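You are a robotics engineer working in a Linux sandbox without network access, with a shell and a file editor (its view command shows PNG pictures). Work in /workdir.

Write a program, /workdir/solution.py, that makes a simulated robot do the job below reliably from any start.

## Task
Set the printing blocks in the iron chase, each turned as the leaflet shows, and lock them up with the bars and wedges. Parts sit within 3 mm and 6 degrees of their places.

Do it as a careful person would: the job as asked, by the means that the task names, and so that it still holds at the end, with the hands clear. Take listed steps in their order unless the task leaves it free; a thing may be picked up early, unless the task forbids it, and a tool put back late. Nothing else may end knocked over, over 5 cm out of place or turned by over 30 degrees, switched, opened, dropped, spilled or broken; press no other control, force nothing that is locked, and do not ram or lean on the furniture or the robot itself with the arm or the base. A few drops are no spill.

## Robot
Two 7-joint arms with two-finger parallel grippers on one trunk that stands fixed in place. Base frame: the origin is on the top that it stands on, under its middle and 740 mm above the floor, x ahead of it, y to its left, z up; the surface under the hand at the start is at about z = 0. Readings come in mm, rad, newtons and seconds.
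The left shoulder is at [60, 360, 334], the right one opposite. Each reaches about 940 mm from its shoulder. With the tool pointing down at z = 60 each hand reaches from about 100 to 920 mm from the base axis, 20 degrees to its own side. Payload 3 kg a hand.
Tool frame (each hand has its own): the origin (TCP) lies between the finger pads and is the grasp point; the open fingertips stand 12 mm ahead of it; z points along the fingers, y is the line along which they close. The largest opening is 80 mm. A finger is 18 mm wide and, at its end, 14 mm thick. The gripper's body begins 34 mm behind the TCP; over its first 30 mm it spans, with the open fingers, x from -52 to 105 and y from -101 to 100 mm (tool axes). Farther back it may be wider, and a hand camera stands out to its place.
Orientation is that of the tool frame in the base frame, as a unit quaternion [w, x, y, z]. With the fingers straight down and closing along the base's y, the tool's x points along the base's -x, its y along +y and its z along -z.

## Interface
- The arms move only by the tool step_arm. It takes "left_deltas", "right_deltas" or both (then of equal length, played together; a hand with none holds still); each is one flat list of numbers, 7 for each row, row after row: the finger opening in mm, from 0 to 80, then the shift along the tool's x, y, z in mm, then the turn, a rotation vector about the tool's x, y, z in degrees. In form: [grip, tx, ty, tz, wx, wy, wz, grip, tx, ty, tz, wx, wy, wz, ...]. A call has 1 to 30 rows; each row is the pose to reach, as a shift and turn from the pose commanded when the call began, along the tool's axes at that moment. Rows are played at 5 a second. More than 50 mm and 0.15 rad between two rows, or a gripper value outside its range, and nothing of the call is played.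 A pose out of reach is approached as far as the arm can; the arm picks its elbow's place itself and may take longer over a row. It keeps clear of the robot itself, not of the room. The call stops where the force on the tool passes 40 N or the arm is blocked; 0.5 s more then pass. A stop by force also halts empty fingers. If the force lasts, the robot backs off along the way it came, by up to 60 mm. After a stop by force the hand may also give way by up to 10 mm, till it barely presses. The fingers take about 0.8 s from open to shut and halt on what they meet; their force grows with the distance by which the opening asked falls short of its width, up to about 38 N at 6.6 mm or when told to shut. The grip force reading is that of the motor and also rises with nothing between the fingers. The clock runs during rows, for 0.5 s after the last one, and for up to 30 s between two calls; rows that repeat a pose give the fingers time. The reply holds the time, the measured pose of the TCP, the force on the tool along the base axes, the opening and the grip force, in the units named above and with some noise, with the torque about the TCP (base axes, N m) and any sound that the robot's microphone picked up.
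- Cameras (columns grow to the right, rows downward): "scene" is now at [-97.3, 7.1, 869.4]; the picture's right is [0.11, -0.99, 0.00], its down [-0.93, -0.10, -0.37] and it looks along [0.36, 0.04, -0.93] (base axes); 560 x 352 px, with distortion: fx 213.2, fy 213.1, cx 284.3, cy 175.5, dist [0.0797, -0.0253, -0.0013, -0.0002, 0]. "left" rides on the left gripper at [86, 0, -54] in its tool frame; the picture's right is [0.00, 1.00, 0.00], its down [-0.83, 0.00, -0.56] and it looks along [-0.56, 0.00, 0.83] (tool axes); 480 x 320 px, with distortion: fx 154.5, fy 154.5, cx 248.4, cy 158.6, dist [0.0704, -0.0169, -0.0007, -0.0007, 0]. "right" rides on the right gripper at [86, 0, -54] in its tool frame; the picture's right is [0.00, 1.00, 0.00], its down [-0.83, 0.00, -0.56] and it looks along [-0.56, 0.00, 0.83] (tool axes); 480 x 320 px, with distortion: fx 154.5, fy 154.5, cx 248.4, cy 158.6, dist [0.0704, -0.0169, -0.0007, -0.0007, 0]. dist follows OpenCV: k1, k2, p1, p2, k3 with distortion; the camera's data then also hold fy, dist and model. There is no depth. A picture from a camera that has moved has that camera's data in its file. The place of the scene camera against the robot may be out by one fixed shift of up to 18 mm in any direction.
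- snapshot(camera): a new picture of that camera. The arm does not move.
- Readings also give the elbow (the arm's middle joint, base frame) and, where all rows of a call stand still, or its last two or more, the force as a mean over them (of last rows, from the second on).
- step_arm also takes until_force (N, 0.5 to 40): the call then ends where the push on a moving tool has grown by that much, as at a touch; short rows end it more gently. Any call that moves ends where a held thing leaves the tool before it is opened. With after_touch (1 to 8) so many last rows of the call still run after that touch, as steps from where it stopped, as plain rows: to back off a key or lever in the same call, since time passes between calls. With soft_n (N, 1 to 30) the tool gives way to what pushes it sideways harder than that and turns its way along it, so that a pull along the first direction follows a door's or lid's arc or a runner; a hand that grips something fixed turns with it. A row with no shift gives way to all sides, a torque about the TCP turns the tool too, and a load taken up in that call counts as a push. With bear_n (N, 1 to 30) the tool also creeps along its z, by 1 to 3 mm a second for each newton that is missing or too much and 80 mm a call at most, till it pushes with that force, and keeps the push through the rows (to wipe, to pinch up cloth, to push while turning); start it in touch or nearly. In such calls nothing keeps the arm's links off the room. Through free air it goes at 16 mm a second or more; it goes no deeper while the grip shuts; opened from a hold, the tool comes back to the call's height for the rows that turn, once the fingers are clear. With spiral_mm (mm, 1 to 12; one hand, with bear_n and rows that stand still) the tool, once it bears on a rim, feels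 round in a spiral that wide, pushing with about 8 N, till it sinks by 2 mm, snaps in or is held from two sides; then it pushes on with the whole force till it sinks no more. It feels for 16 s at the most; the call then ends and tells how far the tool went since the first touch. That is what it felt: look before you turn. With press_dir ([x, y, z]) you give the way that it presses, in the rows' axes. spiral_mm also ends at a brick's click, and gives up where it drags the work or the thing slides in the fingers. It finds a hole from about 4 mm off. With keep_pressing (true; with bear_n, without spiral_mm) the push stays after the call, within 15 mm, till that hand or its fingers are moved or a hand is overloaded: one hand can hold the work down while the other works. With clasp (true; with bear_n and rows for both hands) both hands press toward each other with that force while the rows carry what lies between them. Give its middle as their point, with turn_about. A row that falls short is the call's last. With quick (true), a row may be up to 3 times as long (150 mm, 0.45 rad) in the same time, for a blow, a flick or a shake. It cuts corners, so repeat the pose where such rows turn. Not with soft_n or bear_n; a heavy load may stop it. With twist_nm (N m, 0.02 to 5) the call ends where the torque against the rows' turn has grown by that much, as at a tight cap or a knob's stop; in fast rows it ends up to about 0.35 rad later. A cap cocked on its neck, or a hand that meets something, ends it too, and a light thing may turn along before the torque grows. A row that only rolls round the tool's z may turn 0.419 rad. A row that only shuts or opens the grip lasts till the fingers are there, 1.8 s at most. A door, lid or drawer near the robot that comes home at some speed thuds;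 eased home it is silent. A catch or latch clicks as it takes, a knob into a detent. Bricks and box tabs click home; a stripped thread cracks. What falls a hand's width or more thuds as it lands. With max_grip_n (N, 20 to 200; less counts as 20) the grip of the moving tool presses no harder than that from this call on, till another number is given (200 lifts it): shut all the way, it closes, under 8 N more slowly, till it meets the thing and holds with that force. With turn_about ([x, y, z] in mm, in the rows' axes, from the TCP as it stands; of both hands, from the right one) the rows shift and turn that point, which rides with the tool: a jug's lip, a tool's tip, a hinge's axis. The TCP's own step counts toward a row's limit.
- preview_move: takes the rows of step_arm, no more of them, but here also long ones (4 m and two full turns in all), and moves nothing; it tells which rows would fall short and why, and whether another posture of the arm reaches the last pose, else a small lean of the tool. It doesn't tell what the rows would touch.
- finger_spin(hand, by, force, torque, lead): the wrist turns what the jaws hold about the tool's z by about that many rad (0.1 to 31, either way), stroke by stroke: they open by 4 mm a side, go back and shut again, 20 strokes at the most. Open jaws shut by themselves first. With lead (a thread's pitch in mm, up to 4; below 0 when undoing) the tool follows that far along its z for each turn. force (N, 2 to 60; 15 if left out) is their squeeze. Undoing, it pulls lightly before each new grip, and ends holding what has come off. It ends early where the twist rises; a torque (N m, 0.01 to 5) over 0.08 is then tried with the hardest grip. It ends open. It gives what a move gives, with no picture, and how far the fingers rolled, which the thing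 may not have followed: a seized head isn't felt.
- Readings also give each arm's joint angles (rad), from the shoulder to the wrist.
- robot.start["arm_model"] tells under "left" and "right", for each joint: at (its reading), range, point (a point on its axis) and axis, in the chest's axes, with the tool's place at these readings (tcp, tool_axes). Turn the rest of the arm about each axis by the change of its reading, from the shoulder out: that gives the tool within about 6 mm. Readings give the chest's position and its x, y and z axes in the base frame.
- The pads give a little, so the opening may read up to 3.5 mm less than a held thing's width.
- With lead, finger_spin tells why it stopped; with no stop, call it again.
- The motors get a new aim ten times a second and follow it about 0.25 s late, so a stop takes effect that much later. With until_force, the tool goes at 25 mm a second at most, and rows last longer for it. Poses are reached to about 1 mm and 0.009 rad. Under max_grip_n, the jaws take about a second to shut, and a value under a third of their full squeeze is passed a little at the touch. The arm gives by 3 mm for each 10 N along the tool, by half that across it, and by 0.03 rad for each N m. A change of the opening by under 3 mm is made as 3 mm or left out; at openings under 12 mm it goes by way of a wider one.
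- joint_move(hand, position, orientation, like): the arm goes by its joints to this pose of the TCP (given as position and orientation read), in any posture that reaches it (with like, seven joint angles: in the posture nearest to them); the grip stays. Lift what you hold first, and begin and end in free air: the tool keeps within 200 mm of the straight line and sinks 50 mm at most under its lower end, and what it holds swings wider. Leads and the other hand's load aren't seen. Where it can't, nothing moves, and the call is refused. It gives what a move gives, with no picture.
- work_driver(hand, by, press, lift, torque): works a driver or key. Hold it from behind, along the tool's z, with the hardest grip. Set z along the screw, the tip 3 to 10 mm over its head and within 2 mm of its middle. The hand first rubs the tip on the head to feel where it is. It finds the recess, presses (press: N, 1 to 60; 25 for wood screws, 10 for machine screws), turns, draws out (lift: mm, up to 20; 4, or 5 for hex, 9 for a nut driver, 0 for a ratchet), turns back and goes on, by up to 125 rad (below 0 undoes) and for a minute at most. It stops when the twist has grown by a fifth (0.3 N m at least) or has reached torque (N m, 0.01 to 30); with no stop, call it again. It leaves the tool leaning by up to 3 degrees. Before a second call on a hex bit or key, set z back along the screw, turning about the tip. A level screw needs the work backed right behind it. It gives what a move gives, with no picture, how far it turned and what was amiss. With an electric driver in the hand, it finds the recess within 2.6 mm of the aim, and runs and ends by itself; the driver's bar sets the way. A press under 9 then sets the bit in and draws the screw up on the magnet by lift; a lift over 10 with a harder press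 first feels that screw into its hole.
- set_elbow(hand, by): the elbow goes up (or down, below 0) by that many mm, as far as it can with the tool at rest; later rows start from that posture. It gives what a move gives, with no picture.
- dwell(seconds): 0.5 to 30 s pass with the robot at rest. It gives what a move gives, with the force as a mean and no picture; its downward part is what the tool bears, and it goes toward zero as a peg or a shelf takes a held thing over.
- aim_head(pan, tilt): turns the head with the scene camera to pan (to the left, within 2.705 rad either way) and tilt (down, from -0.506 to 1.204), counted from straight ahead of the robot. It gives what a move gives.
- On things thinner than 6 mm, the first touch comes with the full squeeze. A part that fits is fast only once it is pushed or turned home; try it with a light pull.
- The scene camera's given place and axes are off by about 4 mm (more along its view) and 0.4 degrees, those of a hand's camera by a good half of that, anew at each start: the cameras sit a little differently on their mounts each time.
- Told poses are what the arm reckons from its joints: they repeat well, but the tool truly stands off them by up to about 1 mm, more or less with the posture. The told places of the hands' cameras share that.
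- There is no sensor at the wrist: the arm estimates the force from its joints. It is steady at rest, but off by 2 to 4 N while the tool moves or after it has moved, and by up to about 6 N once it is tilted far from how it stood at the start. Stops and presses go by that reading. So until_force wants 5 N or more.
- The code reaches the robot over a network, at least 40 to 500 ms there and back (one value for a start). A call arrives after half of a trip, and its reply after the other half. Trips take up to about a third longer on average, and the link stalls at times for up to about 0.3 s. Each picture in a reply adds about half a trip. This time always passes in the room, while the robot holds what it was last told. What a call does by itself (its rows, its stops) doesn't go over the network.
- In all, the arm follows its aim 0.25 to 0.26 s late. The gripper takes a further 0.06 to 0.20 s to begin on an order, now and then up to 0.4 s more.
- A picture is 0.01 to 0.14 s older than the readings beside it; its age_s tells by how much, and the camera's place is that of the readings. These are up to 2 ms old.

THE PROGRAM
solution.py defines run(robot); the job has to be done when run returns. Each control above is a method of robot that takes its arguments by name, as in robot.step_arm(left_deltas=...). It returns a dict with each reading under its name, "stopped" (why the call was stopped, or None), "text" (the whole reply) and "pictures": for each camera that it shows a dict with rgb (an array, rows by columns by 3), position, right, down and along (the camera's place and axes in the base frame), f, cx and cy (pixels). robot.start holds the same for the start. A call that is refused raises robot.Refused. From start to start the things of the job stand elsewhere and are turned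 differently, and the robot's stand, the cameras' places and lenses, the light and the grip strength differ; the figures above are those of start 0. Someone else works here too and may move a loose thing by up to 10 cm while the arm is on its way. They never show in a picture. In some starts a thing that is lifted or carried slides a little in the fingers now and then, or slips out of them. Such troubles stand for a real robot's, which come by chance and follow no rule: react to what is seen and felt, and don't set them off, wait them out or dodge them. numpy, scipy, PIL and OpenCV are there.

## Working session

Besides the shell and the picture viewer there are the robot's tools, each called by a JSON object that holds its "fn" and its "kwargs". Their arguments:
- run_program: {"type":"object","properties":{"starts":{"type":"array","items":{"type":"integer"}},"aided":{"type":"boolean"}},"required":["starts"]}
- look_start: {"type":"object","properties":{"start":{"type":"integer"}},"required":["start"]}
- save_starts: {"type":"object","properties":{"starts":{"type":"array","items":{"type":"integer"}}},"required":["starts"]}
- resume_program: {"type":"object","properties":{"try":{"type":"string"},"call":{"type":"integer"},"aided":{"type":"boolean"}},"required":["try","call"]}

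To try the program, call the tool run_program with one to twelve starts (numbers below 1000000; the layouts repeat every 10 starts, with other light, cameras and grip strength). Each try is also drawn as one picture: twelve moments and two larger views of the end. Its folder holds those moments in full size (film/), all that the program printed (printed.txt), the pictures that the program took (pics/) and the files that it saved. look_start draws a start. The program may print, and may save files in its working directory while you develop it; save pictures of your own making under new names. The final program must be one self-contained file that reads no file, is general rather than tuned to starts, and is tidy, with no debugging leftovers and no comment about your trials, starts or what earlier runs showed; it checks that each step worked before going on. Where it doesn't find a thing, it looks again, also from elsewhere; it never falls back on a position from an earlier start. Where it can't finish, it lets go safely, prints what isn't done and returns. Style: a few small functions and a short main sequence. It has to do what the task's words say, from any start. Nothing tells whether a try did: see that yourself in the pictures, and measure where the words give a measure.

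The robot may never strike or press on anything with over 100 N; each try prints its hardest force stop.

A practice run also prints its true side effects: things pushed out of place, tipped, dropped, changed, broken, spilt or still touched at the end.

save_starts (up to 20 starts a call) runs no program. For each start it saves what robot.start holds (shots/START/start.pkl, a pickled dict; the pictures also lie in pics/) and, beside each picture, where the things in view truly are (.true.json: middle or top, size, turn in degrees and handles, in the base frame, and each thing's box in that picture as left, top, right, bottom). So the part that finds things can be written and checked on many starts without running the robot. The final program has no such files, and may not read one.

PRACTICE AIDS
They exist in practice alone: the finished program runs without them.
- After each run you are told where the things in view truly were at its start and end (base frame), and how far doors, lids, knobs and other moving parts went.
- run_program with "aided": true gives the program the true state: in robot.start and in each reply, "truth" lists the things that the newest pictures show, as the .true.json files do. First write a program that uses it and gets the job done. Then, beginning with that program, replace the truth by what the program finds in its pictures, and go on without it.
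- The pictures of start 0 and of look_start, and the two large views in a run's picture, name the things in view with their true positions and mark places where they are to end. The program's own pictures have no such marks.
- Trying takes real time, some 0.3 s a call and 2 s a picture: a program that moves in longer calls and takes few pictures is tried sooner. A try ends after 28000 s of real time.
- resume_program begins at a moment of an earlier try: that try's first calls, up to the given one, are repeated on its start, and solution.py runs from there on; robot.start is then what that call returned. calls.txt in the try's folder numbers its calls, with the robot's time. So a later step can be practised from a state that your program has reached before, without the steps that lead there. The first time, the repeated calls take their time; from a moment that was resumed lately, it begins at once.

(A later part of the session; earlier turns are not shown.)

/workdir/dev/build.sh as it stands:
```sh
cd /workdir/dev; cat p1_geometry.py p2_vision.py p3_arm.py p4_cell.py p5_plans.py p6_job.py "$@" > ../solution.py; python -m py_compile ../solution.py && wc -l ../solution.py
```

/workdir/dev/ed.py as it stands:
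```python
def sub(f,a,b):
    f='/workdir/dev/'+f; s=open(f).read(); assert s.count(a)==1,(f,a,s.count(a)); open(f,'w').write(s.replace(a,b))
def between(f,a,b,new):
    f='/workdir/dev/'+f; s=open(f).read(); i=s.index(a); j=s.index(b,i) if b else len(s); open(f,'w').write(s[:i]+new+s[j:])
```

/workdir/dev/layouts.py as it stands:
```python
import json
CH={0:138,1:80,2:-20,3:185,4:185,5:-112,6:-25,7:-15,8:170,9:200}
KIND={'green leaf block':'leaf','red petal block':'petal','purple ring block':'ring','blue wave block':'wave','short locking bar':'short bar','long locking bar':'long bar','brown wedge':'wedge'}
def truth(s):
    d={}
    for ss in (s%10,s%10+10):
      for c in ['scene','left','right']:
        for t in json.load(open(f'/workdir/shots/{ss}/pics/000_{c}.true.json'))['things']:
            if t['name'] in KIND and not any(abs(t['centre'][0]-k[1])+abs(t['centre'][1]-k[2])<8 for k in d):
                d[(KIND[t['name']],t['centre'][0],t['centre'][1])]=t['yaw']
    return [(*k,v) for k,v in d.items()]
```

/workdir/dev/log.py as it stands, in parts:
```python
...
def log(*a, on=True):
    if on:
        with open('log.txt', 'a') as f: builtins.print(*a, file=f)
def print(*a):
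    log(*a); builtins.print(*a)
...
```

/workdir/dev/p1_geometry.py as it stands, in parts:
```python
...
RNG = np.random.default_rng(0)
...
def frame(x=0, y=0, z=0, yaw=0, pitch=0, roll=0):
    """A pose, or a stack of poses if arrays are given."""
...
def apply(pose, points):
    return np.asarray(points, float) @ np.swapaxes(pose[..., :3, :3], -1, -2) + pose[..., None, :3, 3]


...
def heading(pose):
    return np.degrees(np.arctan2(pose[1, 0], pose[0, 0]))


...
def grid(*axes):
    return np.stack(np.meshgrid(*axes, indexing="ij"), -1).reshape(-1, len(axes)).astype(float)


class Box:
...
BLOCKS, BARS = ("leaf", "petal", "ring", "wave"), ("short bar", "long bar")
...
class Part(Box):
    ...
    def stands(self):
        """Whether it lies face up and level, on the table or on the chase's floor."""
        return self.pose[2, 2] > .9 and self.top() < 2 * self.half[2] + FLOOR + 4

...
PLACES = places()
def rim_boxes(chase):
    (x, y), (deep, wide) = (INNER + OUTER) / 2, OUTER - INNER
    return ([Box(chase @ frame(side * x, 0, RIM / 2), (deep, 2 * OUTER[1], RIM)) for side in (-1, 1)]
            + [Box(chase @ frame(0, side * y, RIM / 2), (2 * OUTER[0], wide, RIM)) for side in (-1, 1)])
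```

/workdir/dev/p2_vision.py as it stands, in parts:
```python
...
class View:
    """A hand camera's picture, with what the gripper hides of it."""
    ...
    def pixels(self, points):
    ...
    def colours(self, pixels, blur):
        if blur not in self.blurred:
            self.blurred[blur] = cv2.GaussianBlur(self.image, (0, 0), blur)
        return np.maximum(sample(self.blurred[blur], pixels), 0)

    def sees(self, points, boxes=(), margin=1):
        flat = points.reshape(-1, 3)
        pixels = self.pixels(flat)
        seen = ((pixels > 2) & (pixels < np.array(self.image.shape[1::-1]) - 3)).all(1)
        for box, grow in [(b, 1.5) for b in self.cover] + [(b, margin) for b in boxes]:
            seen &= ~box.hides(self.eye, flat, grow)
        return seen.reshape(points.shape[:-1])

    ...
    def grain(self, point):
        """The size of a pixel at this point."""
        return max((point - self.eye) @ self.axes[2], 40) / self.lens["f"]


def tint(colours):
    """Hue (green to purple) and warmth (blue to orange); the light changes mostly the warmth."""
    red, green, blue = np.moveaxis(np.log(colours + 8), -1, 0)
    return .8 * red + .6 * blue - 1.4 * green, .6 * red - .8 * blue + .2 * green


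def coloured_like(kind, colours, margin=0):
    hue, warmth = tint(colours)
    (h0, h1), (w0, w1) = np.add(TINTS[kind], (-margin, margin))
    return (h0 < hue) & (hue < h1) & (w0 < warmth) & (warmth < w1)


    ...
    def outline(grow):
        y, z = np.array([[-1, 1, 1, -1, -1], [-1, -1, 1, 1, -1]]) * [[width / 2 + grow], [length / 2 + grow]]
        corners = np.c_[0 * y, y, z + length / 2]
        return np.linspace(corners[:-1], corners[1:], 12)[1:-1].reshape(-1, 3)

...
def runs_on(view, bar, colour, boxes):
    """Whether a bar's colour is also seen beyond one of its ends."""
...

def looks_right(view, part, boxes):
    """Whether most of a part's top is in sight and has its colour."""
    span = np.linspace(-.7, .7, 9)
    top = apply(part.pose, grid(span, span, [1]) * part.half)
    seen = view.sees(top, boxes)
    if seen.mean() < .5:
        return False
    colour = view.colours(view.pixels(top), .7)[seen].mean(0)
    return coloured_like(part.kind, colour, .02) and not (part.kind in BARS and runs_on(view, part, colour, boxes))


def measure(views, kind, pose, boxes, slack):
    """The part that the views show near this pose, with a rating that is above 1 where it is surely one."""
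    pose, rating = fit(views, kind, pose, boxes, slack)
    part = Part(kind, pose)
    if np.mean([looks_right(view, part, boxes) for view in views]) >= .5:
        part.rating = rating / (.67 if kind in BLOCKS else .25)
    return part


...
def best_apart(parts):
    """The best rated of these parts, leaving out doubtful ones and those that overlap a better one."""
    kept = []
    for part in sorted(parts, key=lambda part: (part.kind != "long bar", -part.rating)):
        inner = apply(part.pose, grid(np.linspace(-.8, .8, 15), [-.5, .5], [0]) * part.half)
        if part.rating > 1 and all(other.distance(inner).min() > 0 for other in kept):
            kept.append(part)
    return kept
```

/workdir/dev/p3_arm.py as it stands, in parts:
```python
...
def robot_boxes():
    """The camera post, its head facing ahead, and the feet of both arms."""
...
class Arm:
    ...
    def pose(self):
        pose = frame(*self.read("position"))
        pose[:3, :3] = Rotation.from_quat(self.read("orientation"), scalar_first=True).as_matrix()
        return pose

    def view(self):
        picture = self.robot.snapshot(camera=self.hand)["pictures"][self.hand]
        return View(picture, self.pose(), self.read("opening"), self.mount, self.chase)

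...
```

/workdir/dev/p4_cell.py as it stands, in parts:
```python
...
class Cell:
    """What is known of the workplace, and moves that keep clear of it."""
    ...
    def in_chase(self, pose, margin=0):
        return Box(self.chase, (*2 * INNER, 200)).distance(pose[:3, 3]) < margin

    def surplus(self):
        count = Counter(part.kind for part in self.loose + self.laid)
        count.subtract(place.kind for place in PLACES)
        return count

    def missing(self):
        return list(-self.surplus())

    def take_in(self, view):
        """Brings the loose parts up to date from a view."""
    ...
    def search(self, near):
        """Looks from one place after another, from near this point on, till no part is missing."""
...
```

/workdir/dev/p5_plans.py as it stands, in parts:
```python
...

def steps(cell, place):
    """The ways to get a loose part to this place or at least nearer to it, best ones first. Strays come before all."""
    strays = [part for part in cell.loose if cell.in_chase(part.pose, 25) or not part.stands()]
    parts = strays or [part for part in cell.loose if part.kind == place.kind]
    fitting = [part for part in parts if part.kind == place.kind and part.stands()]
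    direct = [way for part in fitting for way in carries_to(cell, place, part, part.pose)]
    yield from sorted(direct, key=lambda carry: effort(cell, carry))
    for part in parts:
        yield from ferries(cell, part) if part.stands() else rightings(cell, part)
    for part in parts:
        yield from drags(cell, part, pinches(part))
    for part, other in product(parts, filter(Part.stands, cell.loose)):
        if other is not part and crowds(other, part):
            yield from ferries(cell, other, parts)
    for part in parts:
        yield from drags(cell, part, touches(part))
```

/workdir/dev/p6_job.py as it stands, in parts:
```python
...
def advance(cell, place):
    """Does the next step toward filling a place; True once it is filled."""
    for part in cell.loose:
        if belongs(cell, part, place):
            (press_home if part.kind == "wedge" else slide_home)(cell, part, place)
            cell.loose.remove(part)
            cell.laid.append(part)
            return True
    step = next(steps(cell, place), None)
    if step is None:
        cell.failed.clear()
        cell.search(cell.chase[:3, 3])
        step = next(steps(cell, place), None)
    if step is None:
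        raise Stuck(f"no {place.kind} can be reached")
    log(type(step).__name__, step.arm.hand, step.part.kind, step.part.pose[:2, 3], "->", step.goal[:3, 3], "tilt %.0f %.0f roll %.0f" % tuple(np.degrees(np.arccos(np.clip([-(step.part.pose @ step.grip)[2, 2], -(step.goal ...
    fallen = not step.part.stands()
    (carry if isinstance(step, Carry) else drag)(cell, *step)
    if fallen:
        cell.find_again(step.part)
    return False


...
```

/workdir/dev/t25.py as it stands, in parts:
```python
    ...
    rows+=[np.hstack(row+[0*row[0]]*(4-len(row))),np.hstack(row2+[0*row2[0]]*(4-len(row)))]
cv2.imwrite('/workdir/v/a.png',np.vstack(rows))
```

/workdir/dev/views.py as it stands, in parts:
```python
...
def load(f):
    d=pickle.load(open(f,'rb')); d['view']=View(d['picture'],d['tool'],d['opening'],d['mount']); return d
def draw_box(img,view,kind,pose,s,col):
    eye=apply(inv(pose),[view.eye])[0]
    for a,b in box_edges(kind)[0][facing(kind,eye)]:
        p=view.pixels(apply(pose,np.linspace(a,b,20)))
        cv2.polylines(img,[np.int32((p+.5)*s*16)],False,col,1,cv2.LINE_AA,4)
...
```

View /workdir/runs/032_start25/film.png

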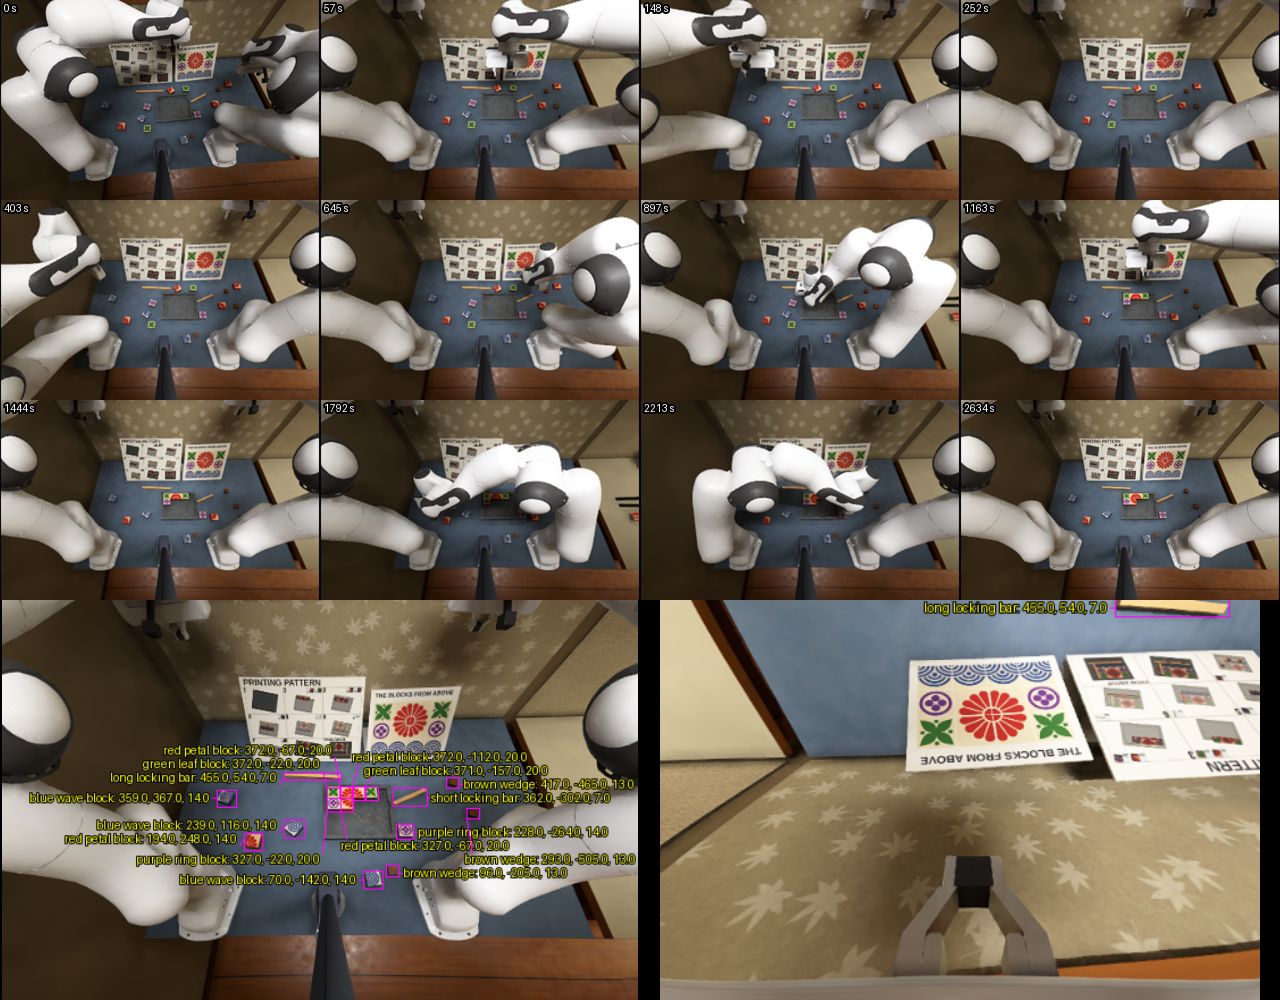

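```bash
cd /workdir; python - <<'E'
import pickle,numpy as np
np.set_printoptions(precision=0,suppress=True)
st,rd=pickle.load(open('runs/032_start25/state_00868.3_00.pkl','rb'))
for p in st['loose']: print(p[1],p[2][:3,3],'%.2f'%p[3])
E
ls runs/032_start25/pics | wc -l; ls runs/032_start25/pics | head -30; grep -n snapshot runs/032_start25/calls.txt | head -24 | tr '\n' ' '; cat dev/t9.py | head -50; cat dev/views.py | head -40
```

```text
long bar [455.  54.   7.] 2.12
short bar [ 362. -302.    7.] 2.32
wedge [  96. -205.   12.] 2.12
wedge [200. 240.  12.] 1.99
wedge [ 417. -464.   12.] 1.99
ring [319.  79.  14.] 1.43
ring [ 228. -263.   14.] 1.43
petal [ 300. -409.   14.] 1.42
leaf [ 444. -224.   14.] 1.41
leaf [161.  81.  14.] 1.41
petal [ 442. -105.   14.] 1.40
petal [ 458. -550.   14.] 1.40
wedge [ 292. -505.   12.] 1.39
wave [ 206. -531.   14.] 1.37
wave [239. 115.  14.] 1.37
wave [  69. -140.   14.] 1.33
wave [359. 368.  14.] 1.29
754
000_left.json
000_left.png
000_right.json
000_right.png
000_scene.json
000_scene.png
007_left.json
007_left.png
011_left.json
011_left.png
013_left.json
013_left.png
016_left.json
016_left.png
018_left.json
018_left.png
025_right.json
025_right.png
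027_right.json
027_right.png
030_right.json
030_right.png
032_right.json
032_right.png
036_right.json
036_right.png
038_right.json
038_right.png
041_right.json
041_right.png
6:6 8.5 s snapshot 9:9 15.4 s snapshot 11:11 18.4 s snapshot 13:13 21.4 s snapshot 15:15 24.4 s snapshot 20:20 38.1 s snapshot 22:22 41.1 s snapshot 24:24 44.0 s snapshot 26:26 47.0 s snapshot 29:29 53.1 s snapshot 31:31 54.7 s snapshot 33:33 57.2 s snapshot 35:35 59.0 s snapshot 38:38 64.1 s snapshot 40:40 65.6 s snapshot 43:43 100.6 s snapshot 45:45 107.6 s snapshot 48:48 116.5 s snapshot 50:50 123.1 s snapshot 53:53 132.0 s snapshot 55:55 138.3 s snapshot 58:58 148.0 s snapshot 60:60 154.8 s snapshot 63:63 164.0 s snapshot # offline planning test with true part poses
import os,sys,pickle,time,glob; sys.path.insert(0,'/workdir/dev')
exec(''.join(open(f'/workdir/dev/{f}.py').read() for f in('p1_geometry','p2_vision','p3_arm','p4_cell','p5_plans','p6_job','log')))
from layouts import KIND
TURN={'leaf':0,'ring':0,'wave':90,'petal':-90}
CAL=pickle.load(open('/tmp/cal.pkl','rb')); LEAF=pickle.load(open('/tmp/leaf.pkl','rb'))
def D(s): return '/workdir/runs/'+('005_start0' if s==0 else f'006_start{s}')
class R:
    class Refused(Exception): pass
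def make(s):
    r=R(); r.start=pickle.load(open(f'/workdir/shots/{s}/start.pkl','rb')); cell=Cell(r); cell.chase=CAL[s,'right'][1]
    cell.fixed.append(Box(cell.chase @ frame(0, 760, 500), (2000, 100, 1000)))
    for a in cell.arms:
        a.chase=cell.chase
        def swing(q,a=a): cell.readings[a.hand+'_joint angles']=q.copy(); cell.n+=1; return True
        a.swing=swing; cell.readings[a.hand+'_joint angles']=a.chain.parked(cell.chase[:3,3])
    cell.n=0
    for side, (dx, dy) in product((-1, 1), np.eye(2)):
        middle, thick = side * (INNER + OUTER) / 2, OUTER - INNER
        size = (*np.where([dx, dy], thick, 2 * OUTER), RIM)
        cell.rim.append(Box(cell.chase @ frame(dx * middle[0], dy * middle[1], RIM / 2), size))
    cell.leaflets=[Box(*b) for b in LEAF[s]]; T=[]
    for n in ['mid0','mid1','left0','left1','right0','right1']:
        t=pickle.load(open(f'{D(s)}/view_{n}.pkl','rb'))['truth']
        for t in (t['things'] if isinstance(t,dict) else t):
            if t['name'] in KIND and not any(np.hypot(t['centre'][0]-u[1],t['centre'][1]-u[2])<5 for u in T): T.append((KIND[t['name']],*t['centre'][:2],t['yaw']))
    cell.loose=[Part(k,frame(x,y,SIZES[k][2]/2,yaw+TURN.get(k,0))) for k,x,y,yaw in T]
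    if os.path.exists('/tmp/parts.pkl'): cell.loose=[Part(*p) for p in pickle.load(open('/tmp/parts.pkl','rb'))[s]]
    return cell
if __name__=='__main__':
  for s in map(int,sys.argv[1]):
    cell=make(s); print('layout',s,len(cell.loose),dict(cell.missing())); T0=time.time(); out=''
    for place in places():
        for k in range(8):
            t0=time.time(); st=next(steps(cell,place),None); dt=time.time()-t0
            if st is None: print('  NONE',place.kind,[p.pose[:2,3] for p in cell.loose if p.kind==place.kind],'%.1f'%dt); break
            inside=Box(cell.chase,(*2*INNER,100)).distance(st.goal[:3,3])<0; a=st.arm; t0=time.time(); n0=cell.n
            try:
                cell.readings[a.hand+'_opening']=(open_for(st.part,st.grip) if isinstance(st,Carry) else st.opening); cell.travel(a,st.start)
                if isinstance(st,Carry): cell.readings[a.hand+'_opening']=SIZES[st.part.kind][1]; cell.travel(a,st.end,load_balls(st.part,inv(st.grip)))
            except Trouble as e: print('  route',e,st.part.kind,st.part.pose[:2,3],st.goal[:2,3]); continue
            out+=f'{a.hand[0]}{cell.n-n0} '
            if isinstance(st,Drag) or st.part.kind!=place.kind or cell.awkwardness(a,st.start)>2.5 or dt>15 or time.time()-t0>3: print('  ',type(st).__name__,getattr(st,'opening',''),a.hand,st.part.kind,st.part.pose[:2,3],st.goal[:2,3],'tilt %.0f awk %.1f'%(np.degrees(np.arccos(-st.grip[2,2])),cell.awkwardness(a,st.start)),'%.1f %.1f'%(dt,time.time()-t0))
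            st.part.pose=st.goal
            if inside: st.part.pose=cell.chase@place.pose; cell.loose.remove(st.part); cell.laid.append(st.part); break
    print('  ',out,'%.0fs'%(time.time()-T0))
import sys, pickle, glob, numpy as np, cv2
sys.path.insert(0,'/workdir')
from solution import *
def load(f):
    d=pickle.load(open(f,'rb')); d['view']=View(d['picture'],d['tool'],d['opening'],d['mount']); return d
def draw_box(img,view,kind,pose,s,col):
    eye=apply(inv(pose),[view.eye])[0]
    for a,b in box_edges(kind)[0][facing(kind,eye)]:
        p=view.pixels(apply(pose,np.linspace(a,b,20)))
        cv2.polylines(img,[np.int32((p+.5)*s*16)],False,col,1,cv2.LINE_AA,4)
def tile(d,s=1.3,over=True):
    img=cv2.resize(d['picture']['rgb'][...,::-1].copy(),None,fx=s,fy=s,interpolation=cv2.INTER_CUBIC)
    if over:
        pose=d['pose'] if d['grip'] is None else d['tool']@inv(d['grip'])
        draw_box(img,d['view'],d['kind'],pose,s,(0,255,0))
    return img
if __name__=='__main__':
    run=sys.argv[1]; ims=[]
    for n in sys.argv[2:]:
        f=glob.glob(f'/workdir/runs/{run}/view_{int(n):02d}_*')[0]
        im=tile(load(f)); cv2.putText(im,f.split('/')[-1][5:-4],(5,15),0,.5,(0,255,255),1); ims.append(im)
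    if len(ims)%2: ims.append(0*ims[0])
    cv2.imwrite('/workdir/v/views.png',np.vstack([np.hstack(ims[i:i+2]) for i in range(0,len(ims),2)]))
```

```bash
cd /workdir/dev; cat ../runs/032_start25/pics/036_right.json | head -c 700; echo; cat > pics.py <<'E'
import sys,glob,json,pickle,os; sys.path.insert(0,'/workdir/dev')
from views import *
from PIL import Image
def state(run,i=0):
    st,rd=pickle.load(open(sorted(glob.glob(f'/workdir/runs/{run}/state_*.pkl'))[i],'rb')); return st,rd
def pic(f,st,opening=80):
    d=json.load(open(f[:-4]+'.json')); d['rgb']=np.array(Image.open(f).convert('RGB'))
    A=np.array([d['right'],d['down'],d['along']]); T=np.array([[0,1,0],[-.8290,0,-.5592],[-.5592,0,.8290]])
    tool=np.eye(4); tool[:3,:3]=Rotation.from_matrix(A.T@T).as_matrix(); tool[:3,3]=np.array(d['position'])-tool[:3,:3]@[86,0,-54]
    g,mount,chase=st['armstate'][int('right' in os.path.basename(f))]
    return View(d,tool,opening,mount,chase)
def survey_views(run):
    st,rd=state(run); calls=[l.split() for l in open(f'/workdir/runs/{run}/calls.txt')]
    n=sum(1 for c in calls if c[3]=='snapshot' and float(c[1])<=rd['time'])
    snaps=[int(c[0]) for c in calls if c[3]=='snapshot' and float(c[1])<=rd['time']]
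    fs=sorted(glob.glob(f'/workdir/runs/{run}/pics/*.png'),key=lambda f:int(os.path.basename(f).split('_')[0]))
    fs=[f for f in fs if 'scene' not in f and int(os.path.basename(f).split('_')[0])>0][:n]
    return st,fs
if __name__=='__main__':
    st,fs=survey_views('032_start25'); builtins.print([os.path.basename(f) for f in fs[:24]], [pic(f,st).eye.round() for f in fs[8:16]])
E
python pics.py
```

```text
{"position": [298.5, -460.9, 423.9], "right": [-0.0017, 1.0, 0.0042], "down": [1.0, 0.0017, 0.0084], "along": [0.0084, 0.0042, -1.0], "f": 154.5, "cx": 248.4, "cy": 158.6, "fy": 154.5, "dist": [0.0704, -0.0169, -0.0007, -0.0007, 0], "model": "radial", "age_s": 0.018}
['007_left.png', '011_left.png', '013_left.png', '016_left.png', '018_left.png', '025_right.png', '027_right.png', '030_right.png', '032_right.png', '036_right.png', '038_right.png', '041_right.png', '043_right.png', '047_left.png', '049_left.png', '053_right.png', '056_right.png', '060_left.png', '063_left.png', '067_right.png', '070_right.png', '074_left.png', '076_left.png', '080_right.png'] [array([244., -52., 168.]), array([ 298., -462.,  423.]), array([ 254., -462.,  384.]), array([ 299., -112.,  422.]), array([ 255., -112.,  384.]), array([301., 243., 424.]), array([256., 242., 387.]), array([ 298., -112.,  422.])]
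```

```bash
cd /workdir/dev; cat > t28.py <<'E'
from pics import *
np.set_printoptions(precision=2,suppress=True,linewidth=170)
def feats(view,part,boxes):
    span = np.linspace(-.7, .7, 9); top = apply(part.pose, grid(span, span, [1]) * part.half); seen = view.sees(top, boxes)
    if seen.mean()<.5: return None
    c=view.colours(view.pixels(top), .7)[seen]; h,w=tint(c)
    return [coloured_like(part.kind,c,.02).mean(), h.std(), np.log(c.mean(1)+20).std(), view.grain(part.pose[:3,3]), h.mean(), w.mean()]
R={'wedge':[],'bar':[],'false':[]}
for run in sorted(glob.glob('../runs/02[57]_*')+glob.glob('../runs/03[12]_*')):
    run=os.path.basename(run); st,fs=survey_views(run); parts=[Part(*p[1:3]) for p in st['loose']]
    if run=='032_start25': parts=[p for p in parts if np.linalg.norm(p.pose[:2,3]-[200,240])>9]+[Part('petal',frame(194,248,14,83))]
    fixed=robot_boxes()
    for f in fs[1:15]:
        v=pic(f,st)
        for p in parts:
            oth=fixed+[q for q in parts if q is not p]
            if p.kind not in BLOCKS:
                q=measure([v],p.kind,p.pose,oth,(3,3,4))
                if q.rating>1: R['wedge' if p.kind=='wedge' else 'bar'].append(feats(v,q,oth)+[q.rating])
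            elif p.kind in ('petal','ring','wave') and v.eye[2]>300:
                q=measure([v],'wedge',frame(*p.pose[:2,3]+RNG.uniform(-8,8,2),12.5,heading(p.pose)),oth,(5,5,10))
                if q.rating>1: R['false'].append(feats(v,q,oth)+[q.rating]); builtins.print(run,os.path.basename(f),p.kind,np.array(R['false'][-1])) if len(R['false'])<14 else 0
pickle.dump(R,open('/tmp/R.pkl','wb'))
for k,a in R.items():
    builtins.print(k,len(a)); builtins.print(np.percentile(a,[0,1,5,50,95,99,100],axis=0).T)
E
time timeout 560 python t28.py 2>&1 | head -60
```

```text
025_start10 036_right.png petal [0.63 0.22 0.21 2.68 0.2  0.46 1.68]
025_start10 036_right.png petal [0.54 0.22 0.23 2.68 0.24 0.59 1.59]
025_start10 038_right.png petal [0.27 0.28 0.23 2.   0.2  0.42 1.67]
025_start10 038_right.png petal [0.57 0.2  0.2  2.93 0.22 0.72 1.51]
025_start10 042_left.png petal [0.4  0.16 0.18 2.66 0.05 0.36 1.67]
025_start10 042_left.png petal [0.4  0.26 0.26 2.66 0.2  0.52 1.88]
025_start2 040_right.png petal [0.62 0.33 0.26 1.91 0.26 0.48 1.8 ]
025_start2 044_left.png petal [0.62 0.27 0.26 2.67 0.25 0.51 1.91]
025_start2 047_left.png petal [0.12 0.27 0.21 1.92 0.09 0.33 1.75]
025_start2 049_left.png petal [0.68 0.22 0.22 2.67 0.18 0.42 2.01]
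025_start5 041_right.png petal [0.41 0.31 0.28 2.68 0.29 0.61 1.83]
025_start5 041_right.png petal [0.41 0.29 0.26 2.68 0.25 0.61 1.68]
025_start5 041_right.png petal [0.56 0.3  0.28 2.68 0.25 0.64 1.95]
wedge 498
[[0.65 0.99 1.   1.   1.   1.   1.  ]
 [0.   0.   0.01 0.01 0.02 0.03 0.04]
 [0.01 0.02 0.02 0.03 0.08 0.1  0.12]
 [0.75 0.8  0.97 2.45 2.72 2.77 2.97]
 [0.01 0.02 0.04 0.07 0.12 0.14 0.16]
 [0.24 0.31 0.39 0.62 0.76 0.8  0.89]
 [1.18 1.26 1.42 1.89 2.18 2.29 2.39]]
bar 305
[[ 0.84  0.94  1.    1.    1.    1.    1.  ]
 [ 0.01  0.01  0.01  0.02  0.03  0.04  0.06]
 [ 0.01  0.01  0.02  0.05  0.15  0.18  0.29]
 [ 0.78  0.85  1.19  2.47  2.81  3.    3.03]
 [-0.21 -0.19 -0.16 -0.1  -0.06 -0.03 -0.02]
 [ 0.18  0.21  0.27  0.45  0.66  0.73  0.8 ]
 [ 1.43  1.53  1.67  1.93  2.32  2.47  2.63]]
false 75
[[0.09 0.1  0.12 0.54 0.77 0.83 0.88]
 [0.09 0.13 0.17 0.24 0.32 0.34 0.38]
 [0.1  0.15 0.18 0.23 0.27 0.28 0.28]
 [1.8  1.81 1.92 2.66 2.72 2.82 2.93]
 [0.01 0.04 0.07 0.21 0.28 0.3  0.31]
 [0.28 0.29 0.32 0.51 0.73 0.85 0.88]
 [1.24 1.3  1.38 1.67 2.02 2.18 2.3 ]]
real	1m7.513s
user	1m6.821s
sys	0m0.179s
```

```bash
cd /workdir/dev; cat > /tmp/e.py <<'E'
from ed import *
between('p2_vision.py','def looks_right(','def measure(','''def looks_right(view, part, boxes):
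    """Whether most of a part's top is in sight and has its colour. A wedge is plain, unlike a print of its hue."""
    span = np.linspace(-.7, .7, 9)
    top = apply(part.pose, grid(span, span, [1]) * part.half)
    colours = view.colours(view.pixels(top), .7)[view.sees(top, boxes)]
    if len(colours) < len(top) / 2 or not coloured_like(part.kind, colours.mean(0), .02):
        return False
    if part.kind in BARS:
        return not runs_on(view, part, colours.mean(0), boxes)
    return part.kind in BLOCKS or tint(colours)[0].std() < .075


''')
sub('p2_vision.py','''    """The best rated of these parts, leaving out doubtful ones and those that overlap a better one."""''','''    """These parts without the doubtful ones and those that overlap a surer one. A print is surer than an outline."""''')
sub('p2_vision.py','''key=lambda part: (part.kind != "long bar", -part.rating)):''','''key=lambda part: (part.kind not in BLOCKS, part.kind != "long bar", -part.rating)):''')
E
PYTHONPATH=. python /tmp/e.py; sh build.sh log.py; grep -B10 -A26 "Trying again: a short bar" ../runs/032_start27/log.txt | cut -c1-140; ls ../runs/032_start27 | grep view | head -12
```

```text
1597 ../solution.py
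  look wedge [ 2.2 -0.3  0.3] rating 1.77
  lower [-0.4 -0.4  0.3  0.1  0.   0.3] None
  grip 29.1 32.6
  lower [-0.3  0.   0.3  0.2  0.1 -0.3] None
Drag right short bar [498.   33.2] -> [458.   33.2   7. ] tilt 0 0 roll 0 t 667.2
  look short bar [-2.   0.9  0.8] rating 1.94
  bear [-0.1  0.3 -0.1 -0.   0.  -0.2] None [-2.7 -0.8  8.9]
  draw [ 0.1 -1.1  2.7  0.2 -0.  -0.2] None [ 1.7 -1.1  0.8]
  look short bar [ 8.6 -9.4 -0.3] rating 0.90
  look short bar [ 2.9 -5.8  5.9] rating 0.00
Trying again: a short bar is not where it was.
  closely short bar 4 [456.8  30. ] -> [478.6  30.    7. ] tilt 0 rating 1.96 t 701.4
Drag right short bar [478.6  30. ] -> [444.  50.   7.] tilt 0 0 roll 0 t 701.4
  look short bar [1.2 0.  0.4] rating 1.97
  bear [-0.2  0.4 -0.3  0.   0.1  0.3] None [-1.6 -2.1  9.6]
   !! 722.0 stopped in row 14 (right hand): the force on the tool passed its limit at 40 N (the readings are from after th
  draw [-17.4   1.4  -0.3   0.   -0.3   0. ] stopped in row 1 [ 1.1 -2.3  3.5]
  look short bar [ -8.1 -16.   -0. ] rating 1.99
Drag right short bar [474.9  34. ] -> [454.9  -0.6   7. ] tilt 0 0 roll 0 t 723.4
  look short bar [ 0.1  0.5 -0.4] rating 1.93
  bear [ 0.2 -0.6 -0.3  0.   0.1  0.1] None [ 0.7 -1.9  6.2]
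  draw [ 0.2 -0.9 -0.3  0.2 -0.1 -0.1] None [2.5 3.7 7.9]
  look short bar [ 24.3 -14.2   0.9] rating 1.86
Carry left short bar [468.6  24.7] -> [410.  200.3   7. ] tilt 30 30 roll 0 t 742.2
  look short bar [-1.4 -0.5 -0.6] rating 2.59
  lower [-0.  -0.2  0.9 -0.2  0.1  0.3] None
  grip 13.0 33.0
  lower [ 0.4  0.5  0.3 -0.3  0.3 -0.2] None
Carry left short bar [410.  200.3] -> [ 319.9 -106.    19.3] tilt 0 0 roll 0 t 770.5
  look short bar [-1.6 -1.1 -0. ] rating 2.14
  lower [-0.3  0.5 -0.2  0.1 -0.  -0. ] None
  grip 13.0 33.3
  lower [-0.3 -0.4 -0.2 -0.1 -0.1  0.2] None
  look short bar [ 2.3 -1.8  0.3] rating 2.51
  off [ -3.7 -20.3   0.3]
  bear [ 0.2 -0.4 -0.4 -0.   0.  -0.1] None [-2.7  2.2  5.6]
  shove [-0.7  0.5 -1.2  0.   0.2 -0.3] None [-2.2 -1.3 -1.7]
view_01_look_wedge.pkl
view_02_held_wedge.pkl
view_03_look_short_bar.pkl
view_04_look_short_bar.pkl
view_05_look_short_bar.pkl
view_06_look_short_bar.pkl
view_07_look_short_bar.pkl
view_08_look_short_bar.pkl
view_09_look_short_bar.pkl
view_10_held_short_bar.pkl
view_11_look_short_bar.pkl
view_12_held_short_bar.pkl
```

```bash
cd /workdir/dev; python views.py 032_start27 3 4 5 6 7 8; sed -n '/Drag right short bar \[498/q;p' ../runs/032_start27/log.txt | tail -7 | cut -c1-140
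```

```text
inspect wave [0. 0. 0.] 0.00
inspect wave [0. 0. 0.] 0.00
Carry right wedge [ 432.5 -112. ] -> [ 375.  -184.7   12.5] tilt 0 0 roll 0 t 644.7
  look wedge [ 2.2 -0.3  0.3] rating 1.77
  lower [-0.4 -0.4  0.3  0.1  0.   0.3] None
  grip 29.1 32.6
  lower [-0.3  0.   0.3  0.2  0.1 -0.3] None
```

View /workdir/v/views.png

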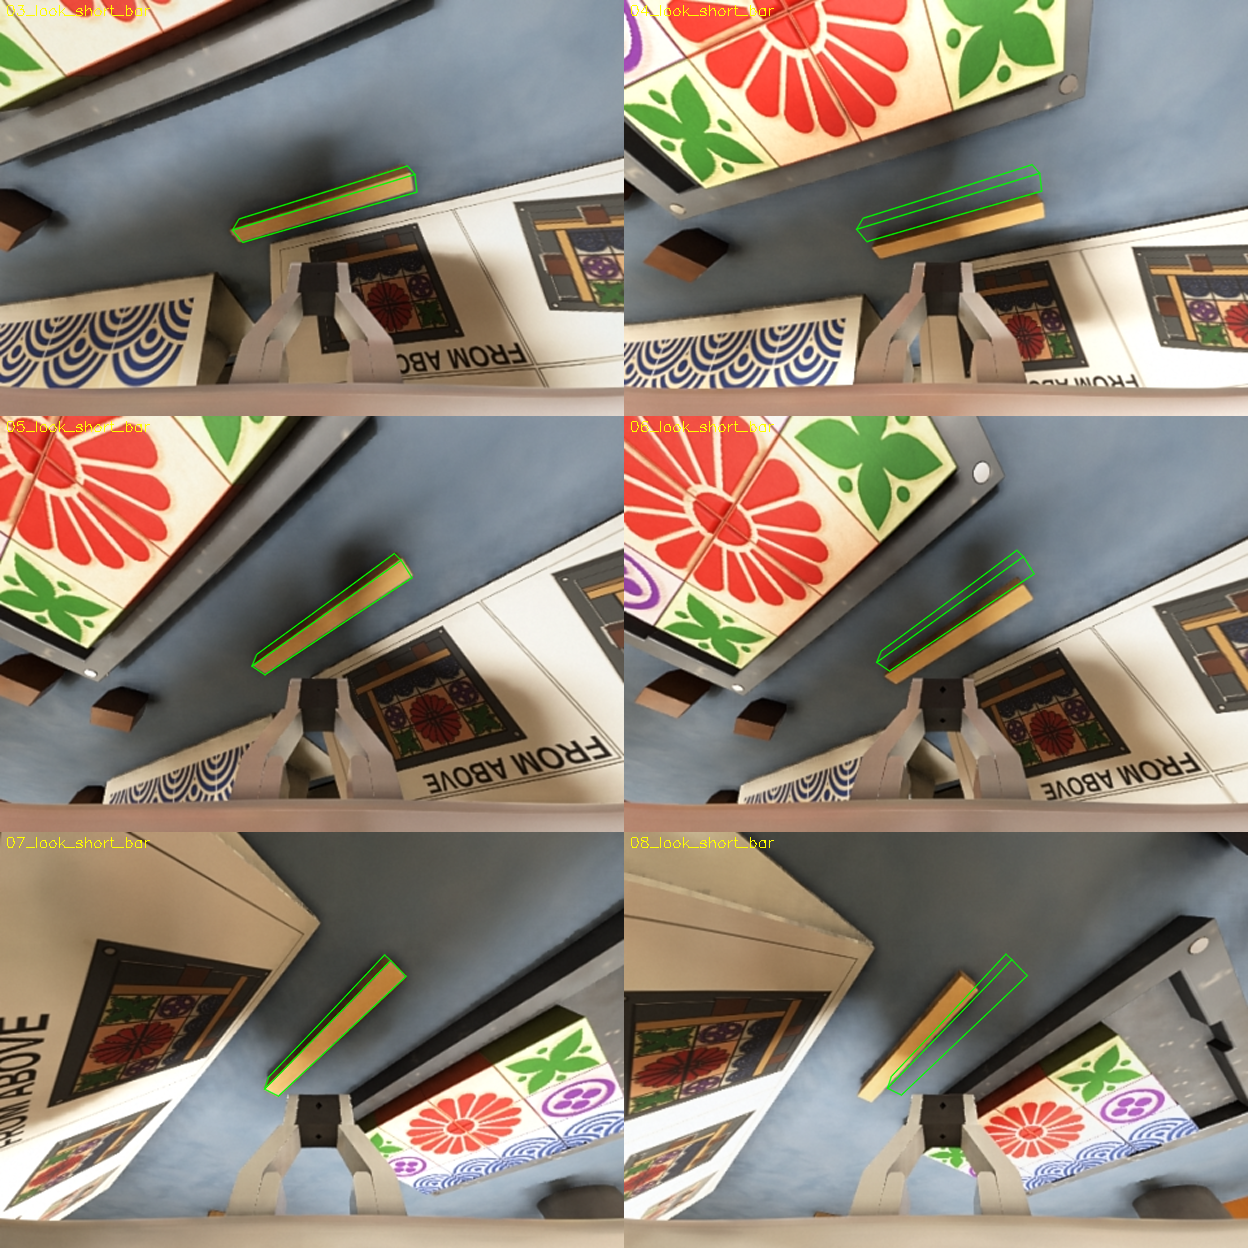

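```bash
cd /workdir; for r in 031 032; do echo $r draws $(cat runs/${r}_*/log.txt | grep -c "^  draw") blocks $(cat runs/${r}_*/log.txt | grep -E "^Carry .* (leaf|petal|ring|wave) .* 20\. *\] tilt" | wc -l) shoves $(cat runs/${r}_*/log.txt | grep -c "^  shove"); done; cat runs/032_*/log.txt | grep -A2 "^  draw" | grep "^  off" | tr -d '[]' | awk '{d=sqrt($2*$2+$3*$3); print d}' | sort -n | awk '{a[NR]=$1} END{print NR, a[int(NR/2)], a[int(NR*.9)], a[NR-2],a[NR-1],a[NR]}'; cat runs/032_*/log.txt | grep -E "inspect" | grep -v " 0.00" | head -20; cat runs/032_*/log.txt | grep "inspect wedge" | sort | uniq -c | head; cat runs/032_*/log.txt | grep -E "shove|wall"  | cut -c1-90
```

```text
031 draws 85 blocks 73 shoves 14
032 draws 84 blocks 68 shoves 10
78 0.72111 1.7 3.01496 3.08707 4.50444
inspect wave [-1.6 -0.5  0.2] 1.40
      5 inspect wedge [ 0.  0. -0.] 0.00
      1 inspect wedge [ 0. -0. -0.] 0.00
      1 inspect wedge [ 0.1  0.6 -1.8] 0.00
      1 inspect wedge [ 0.5  0.3 -1.9] 0.00
      1 inspect wedge [-0.  0.  0.] 0.00
      1 inspect wedge [-0.  0. -0.] 0.00
      3 inspect wedge [0. 0. 0.] 0.00
  shove [-0.3 -0.2 -1.4  0.2 -0.   0. ] None [-1.3 -3.1  0.9]
  wall at 0.5356469816138407 stopped in row 9 [-1.7 -1.4 -0.5]
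  shove [ 0.3  0.5 -0.8  0.1  0.1 -0.5] None [-7.3 -2.7  1.1]
  shove [-0.6  0.2  0.1  0.   0.2  0.1] None [ 0.5 -0.5  1.9]
  wall at 1.5483704659776478 stopped in row 9 [0.4 1.4 1.9]
  shove [-0.5 -0.1  0.1  0.1  0.2  0.3] None [-0.4  0.8  2.6]
  shove [-0.7  0.5 -1.2  0.   0.2 -0.3] None [-2.2 -1.3 -1.7]
  wall at 0.7722599976534141 stopped in row 8 [ 1.  -1.9  0.7]
  shove [-0.4 -0.2 -1.5  0.1  0.3 -0.2] None [-5.7  0.2  1.6]
  shove [-0.1 -0.3 -0.8  0.2  0.2 -0.1] None [-0.9 -4.3 -0.2]
  wall at 2.2524523061931063 stopped in row 9 [-1.   0.2 -0.7]
  shove [ 0.   0.1 -0.9  0.2  0.2 -0.3] None [-5.5 -2.2 -0.3]
  shove [-0.2 -0.1 -0.8  0.   0.2 -0.1] None [ 1.  -4.6 -0.7]
  wall at 1.2395057575113242 stopped in row 9 [-0.8  0.5 -2.9]
  shove [ 0.9  0.2 -0.6  0.1  0.1 -0. ] None [-6.8 -0.2 -2. ]
```

```bash
cd /workdir/dev; cat > t29.py <<'E'
from pics import *
np.set_printoptions(precision=0,suppress=True,linewidth=170)
runs=sorted(glob.glob('../runs/02[57]_*')+glob.glob('../runs/03[12]_*'))[int(sys.argv[1])::2]
for run in runs:
    run=os.path.basename(run); st,fs=survey_views(run); parts=[Part(*p[1:3]) for p in st['loose']]
    class R: start=pickle.load(open('/workdir/shots/0/start.pkl','rb'))
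    cell=Cell(R); cell.chase=st['chase']; cell.rim=rim_boxes(cell.chase); cell.leaflets=[Box(*b[1:]) for b in st['leaflets']]
    V=[v for v in (pic(f,st) for f in fs[2:]) if v.eye[2]>300]; n=0
    for v in V:
        if n>=6 and not cell.missing(): break
        cell.take_in(v); n+=1
    bad=[(p.kind,p.pose[:2,3]) for p in cell.loose if not any(q.kind==p.kind and np.linalg.norm(q.pose[:2,3]-p.pose[:2,3])<6 for q in parts)]
    builtins.print(run,n,len(V),{k:v for k,v in cell.surplus().items() if v},bad,flush=True)
E
export OMP_NUM_THREADS=1; (timeout 570 python t29.py 0 > /tmp/a0.txt 2>&1 &); timeout 570 python t29.py 1 > /tmp/a1.txt 2>&1; sleep 5; cat /tmp/a0.txt /tmp/a1.txt | cut -c1-200 | head -40
```

```text
025_start10 5 5 {} []
025_start5 5 5 {} []
025_start8 5 5 {'wave': -1} []
027_start11 5 5 {} []
027_start14 5 5 {} []
027_start17 5 5 {} []
031_start12 5 5 {} []
031_start18 5 5 {} []
031_start21 5 5 {} []
032_start22 5 5 {'long bar': 1} []
032_start25 6 49 {} [('petal', array([195., 248.]))]
032_start30 5 5 {} []
025_start2 5 5 {} []
025_start6 5 5 {} []
025_start9 5 5 {} []
027_start13 5 5 {} []
027_start15 5 5 {} []
027_start20 5 5 {} []
031_start16 5 5 {} []
031_start19 8 8 {'wave': -1} []
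031_start24 5 5 {} []
032_start23 5 5 {'wave': -1} []
032_start27 6 6 {} []
032_start34 5 5 {} []
```

```bash
cd /workdir/dev; cat > /tmp/b.py <<'E'
import sys; sys.path.insert(0,'/workdir/dev')
from pics import *
np.set_printoptions(precision=0,suppress=True,linewidth=170)
for run in sorted(glob.glob('../runs/02[57]_*')+glob.glob('../runs/03[12]_*')):
    run=os.path.basename(run); st,rd=state(run); c=Counter(p[1] for p in st['loose']); c.subtract(p.kind for p in PLACES)
    for k,v in c.items():
        if v: builtins.print(run,k,v,[(p[2][:2,3],round(heading(p[2])),round(p[3],2)) for p in st['loose'] if p[1]==k])
st,fs=survey_views('032_start22'); builtins.print(len(fs),[pic(f,st).eye[2].round() for f in fs])
ims=[]
for f in fs[-5:]:
    v=pic(f,st); im=cv2.resize(v.lens['rgb'][...,::-1].copy(),None,fx=1.3,fy=1.3,interpolation=cv2.INTER_CUBIC)
    for p in st['loose']:
        if p[1]=='long bar': draw_box(im,v,p[1],p[2],1.3,(0,255,0))
    ims.append(im)
cv2.imwrite('/workdir/v/a.png',np.vstack([np.hstack(ims[:2]),np.hstack(ims[2:4])]))
E
python /tmp/b.py
```

```text
032_start22 long bar 1 [(array([398., 292.]), 72, np.float64(2.26)), (array([516.,  72.]), 103, np.float64(1.75))]
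032_start25 wedge 1 [(array([  96., -205.]), 96, np.float64(2.12)), (array([200., 240.]), 83, np.float64(1.99)), (array([ 417., -464.]), 160, np.float64(1.99)), (array([ 292., -505.]), 163, np.float64(1.39))]
032_start25 petal -1 [(array([ 300., -409.]), 90, np.float64(1.42)), (array([ 442., -105.]), 26, np.float64(1.4)), (array([ 458., -550.]), -2, np.float64(1.4))]
14 [np.float64(420.0), np.float64(167.0), np.float64(167.0), np.float64(167.0), np.float64(167.0), np.float64(169.0), np.float64(169.0), np.float64(169.0), np.float64(169.0), np.float64(422.0), np.float64(384.0), np.float64(420.0), np.float64(382.0), np.float64(420.0)]
```

View /workdir/v/a.png

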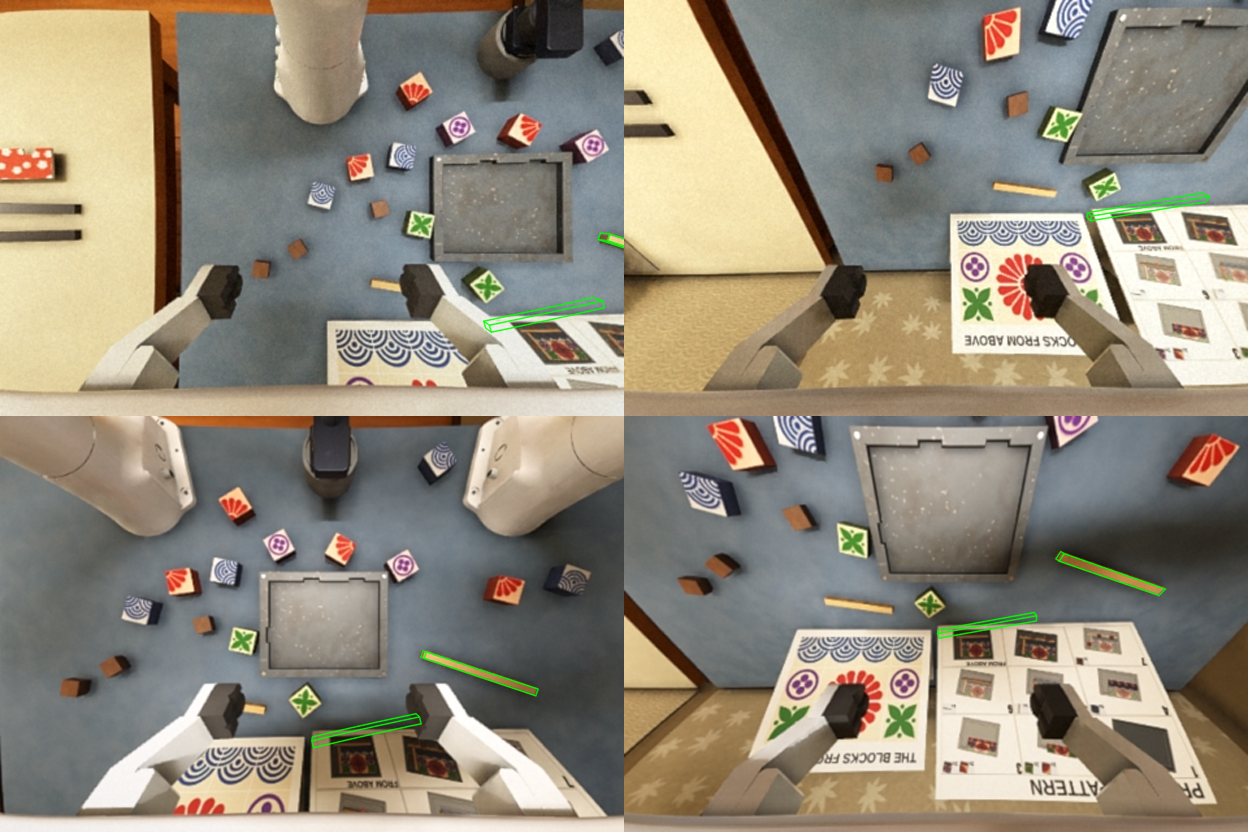

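```bash
cd /workdir/dev; cat > /tmp/e.py <<'E'
from ed import *
sub('p5_plans.py','''def steps(cell, place):
    """The ways to get a loose part to this place or at least nearer to it, best ones first. Strays come before all."""
    strays = [part for part in cell.loose if cell.in_chase(part.pose, 25) or not part.stands()]
    parts = strays or [part for part in cell.loose if part.kind == place.kind]
''','''def due(cell, place):
    """The parts to deal with next: any that have fallen or stray in the chase, else those of the place's kind."""
    strays = [part for part in cell.loose if cell.in_chase(part.pose, 25) or not part.stands()]
    return strays or [part for part in cell.loose if part.kind == place.kind]


def steps(cell, place):
    """The ways to get a loose part to this place or at least nearer to it, best ones first."""
    parts = due(cell, place)
''')
sub('p6_job.py','''        cell.failed.clear()
        cell.search(cell.chase[:3, 3])
''','''        cell.loose, cell.failed = [part for part in cell.loose if part not in due(cell, place)], []
        cell.search(cell.chase[:3, 3])
''')
E
PYTHONPATH=. python /tmp/e.py; sh build.sh log.py
```

```text
1602 ../solution.py
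```

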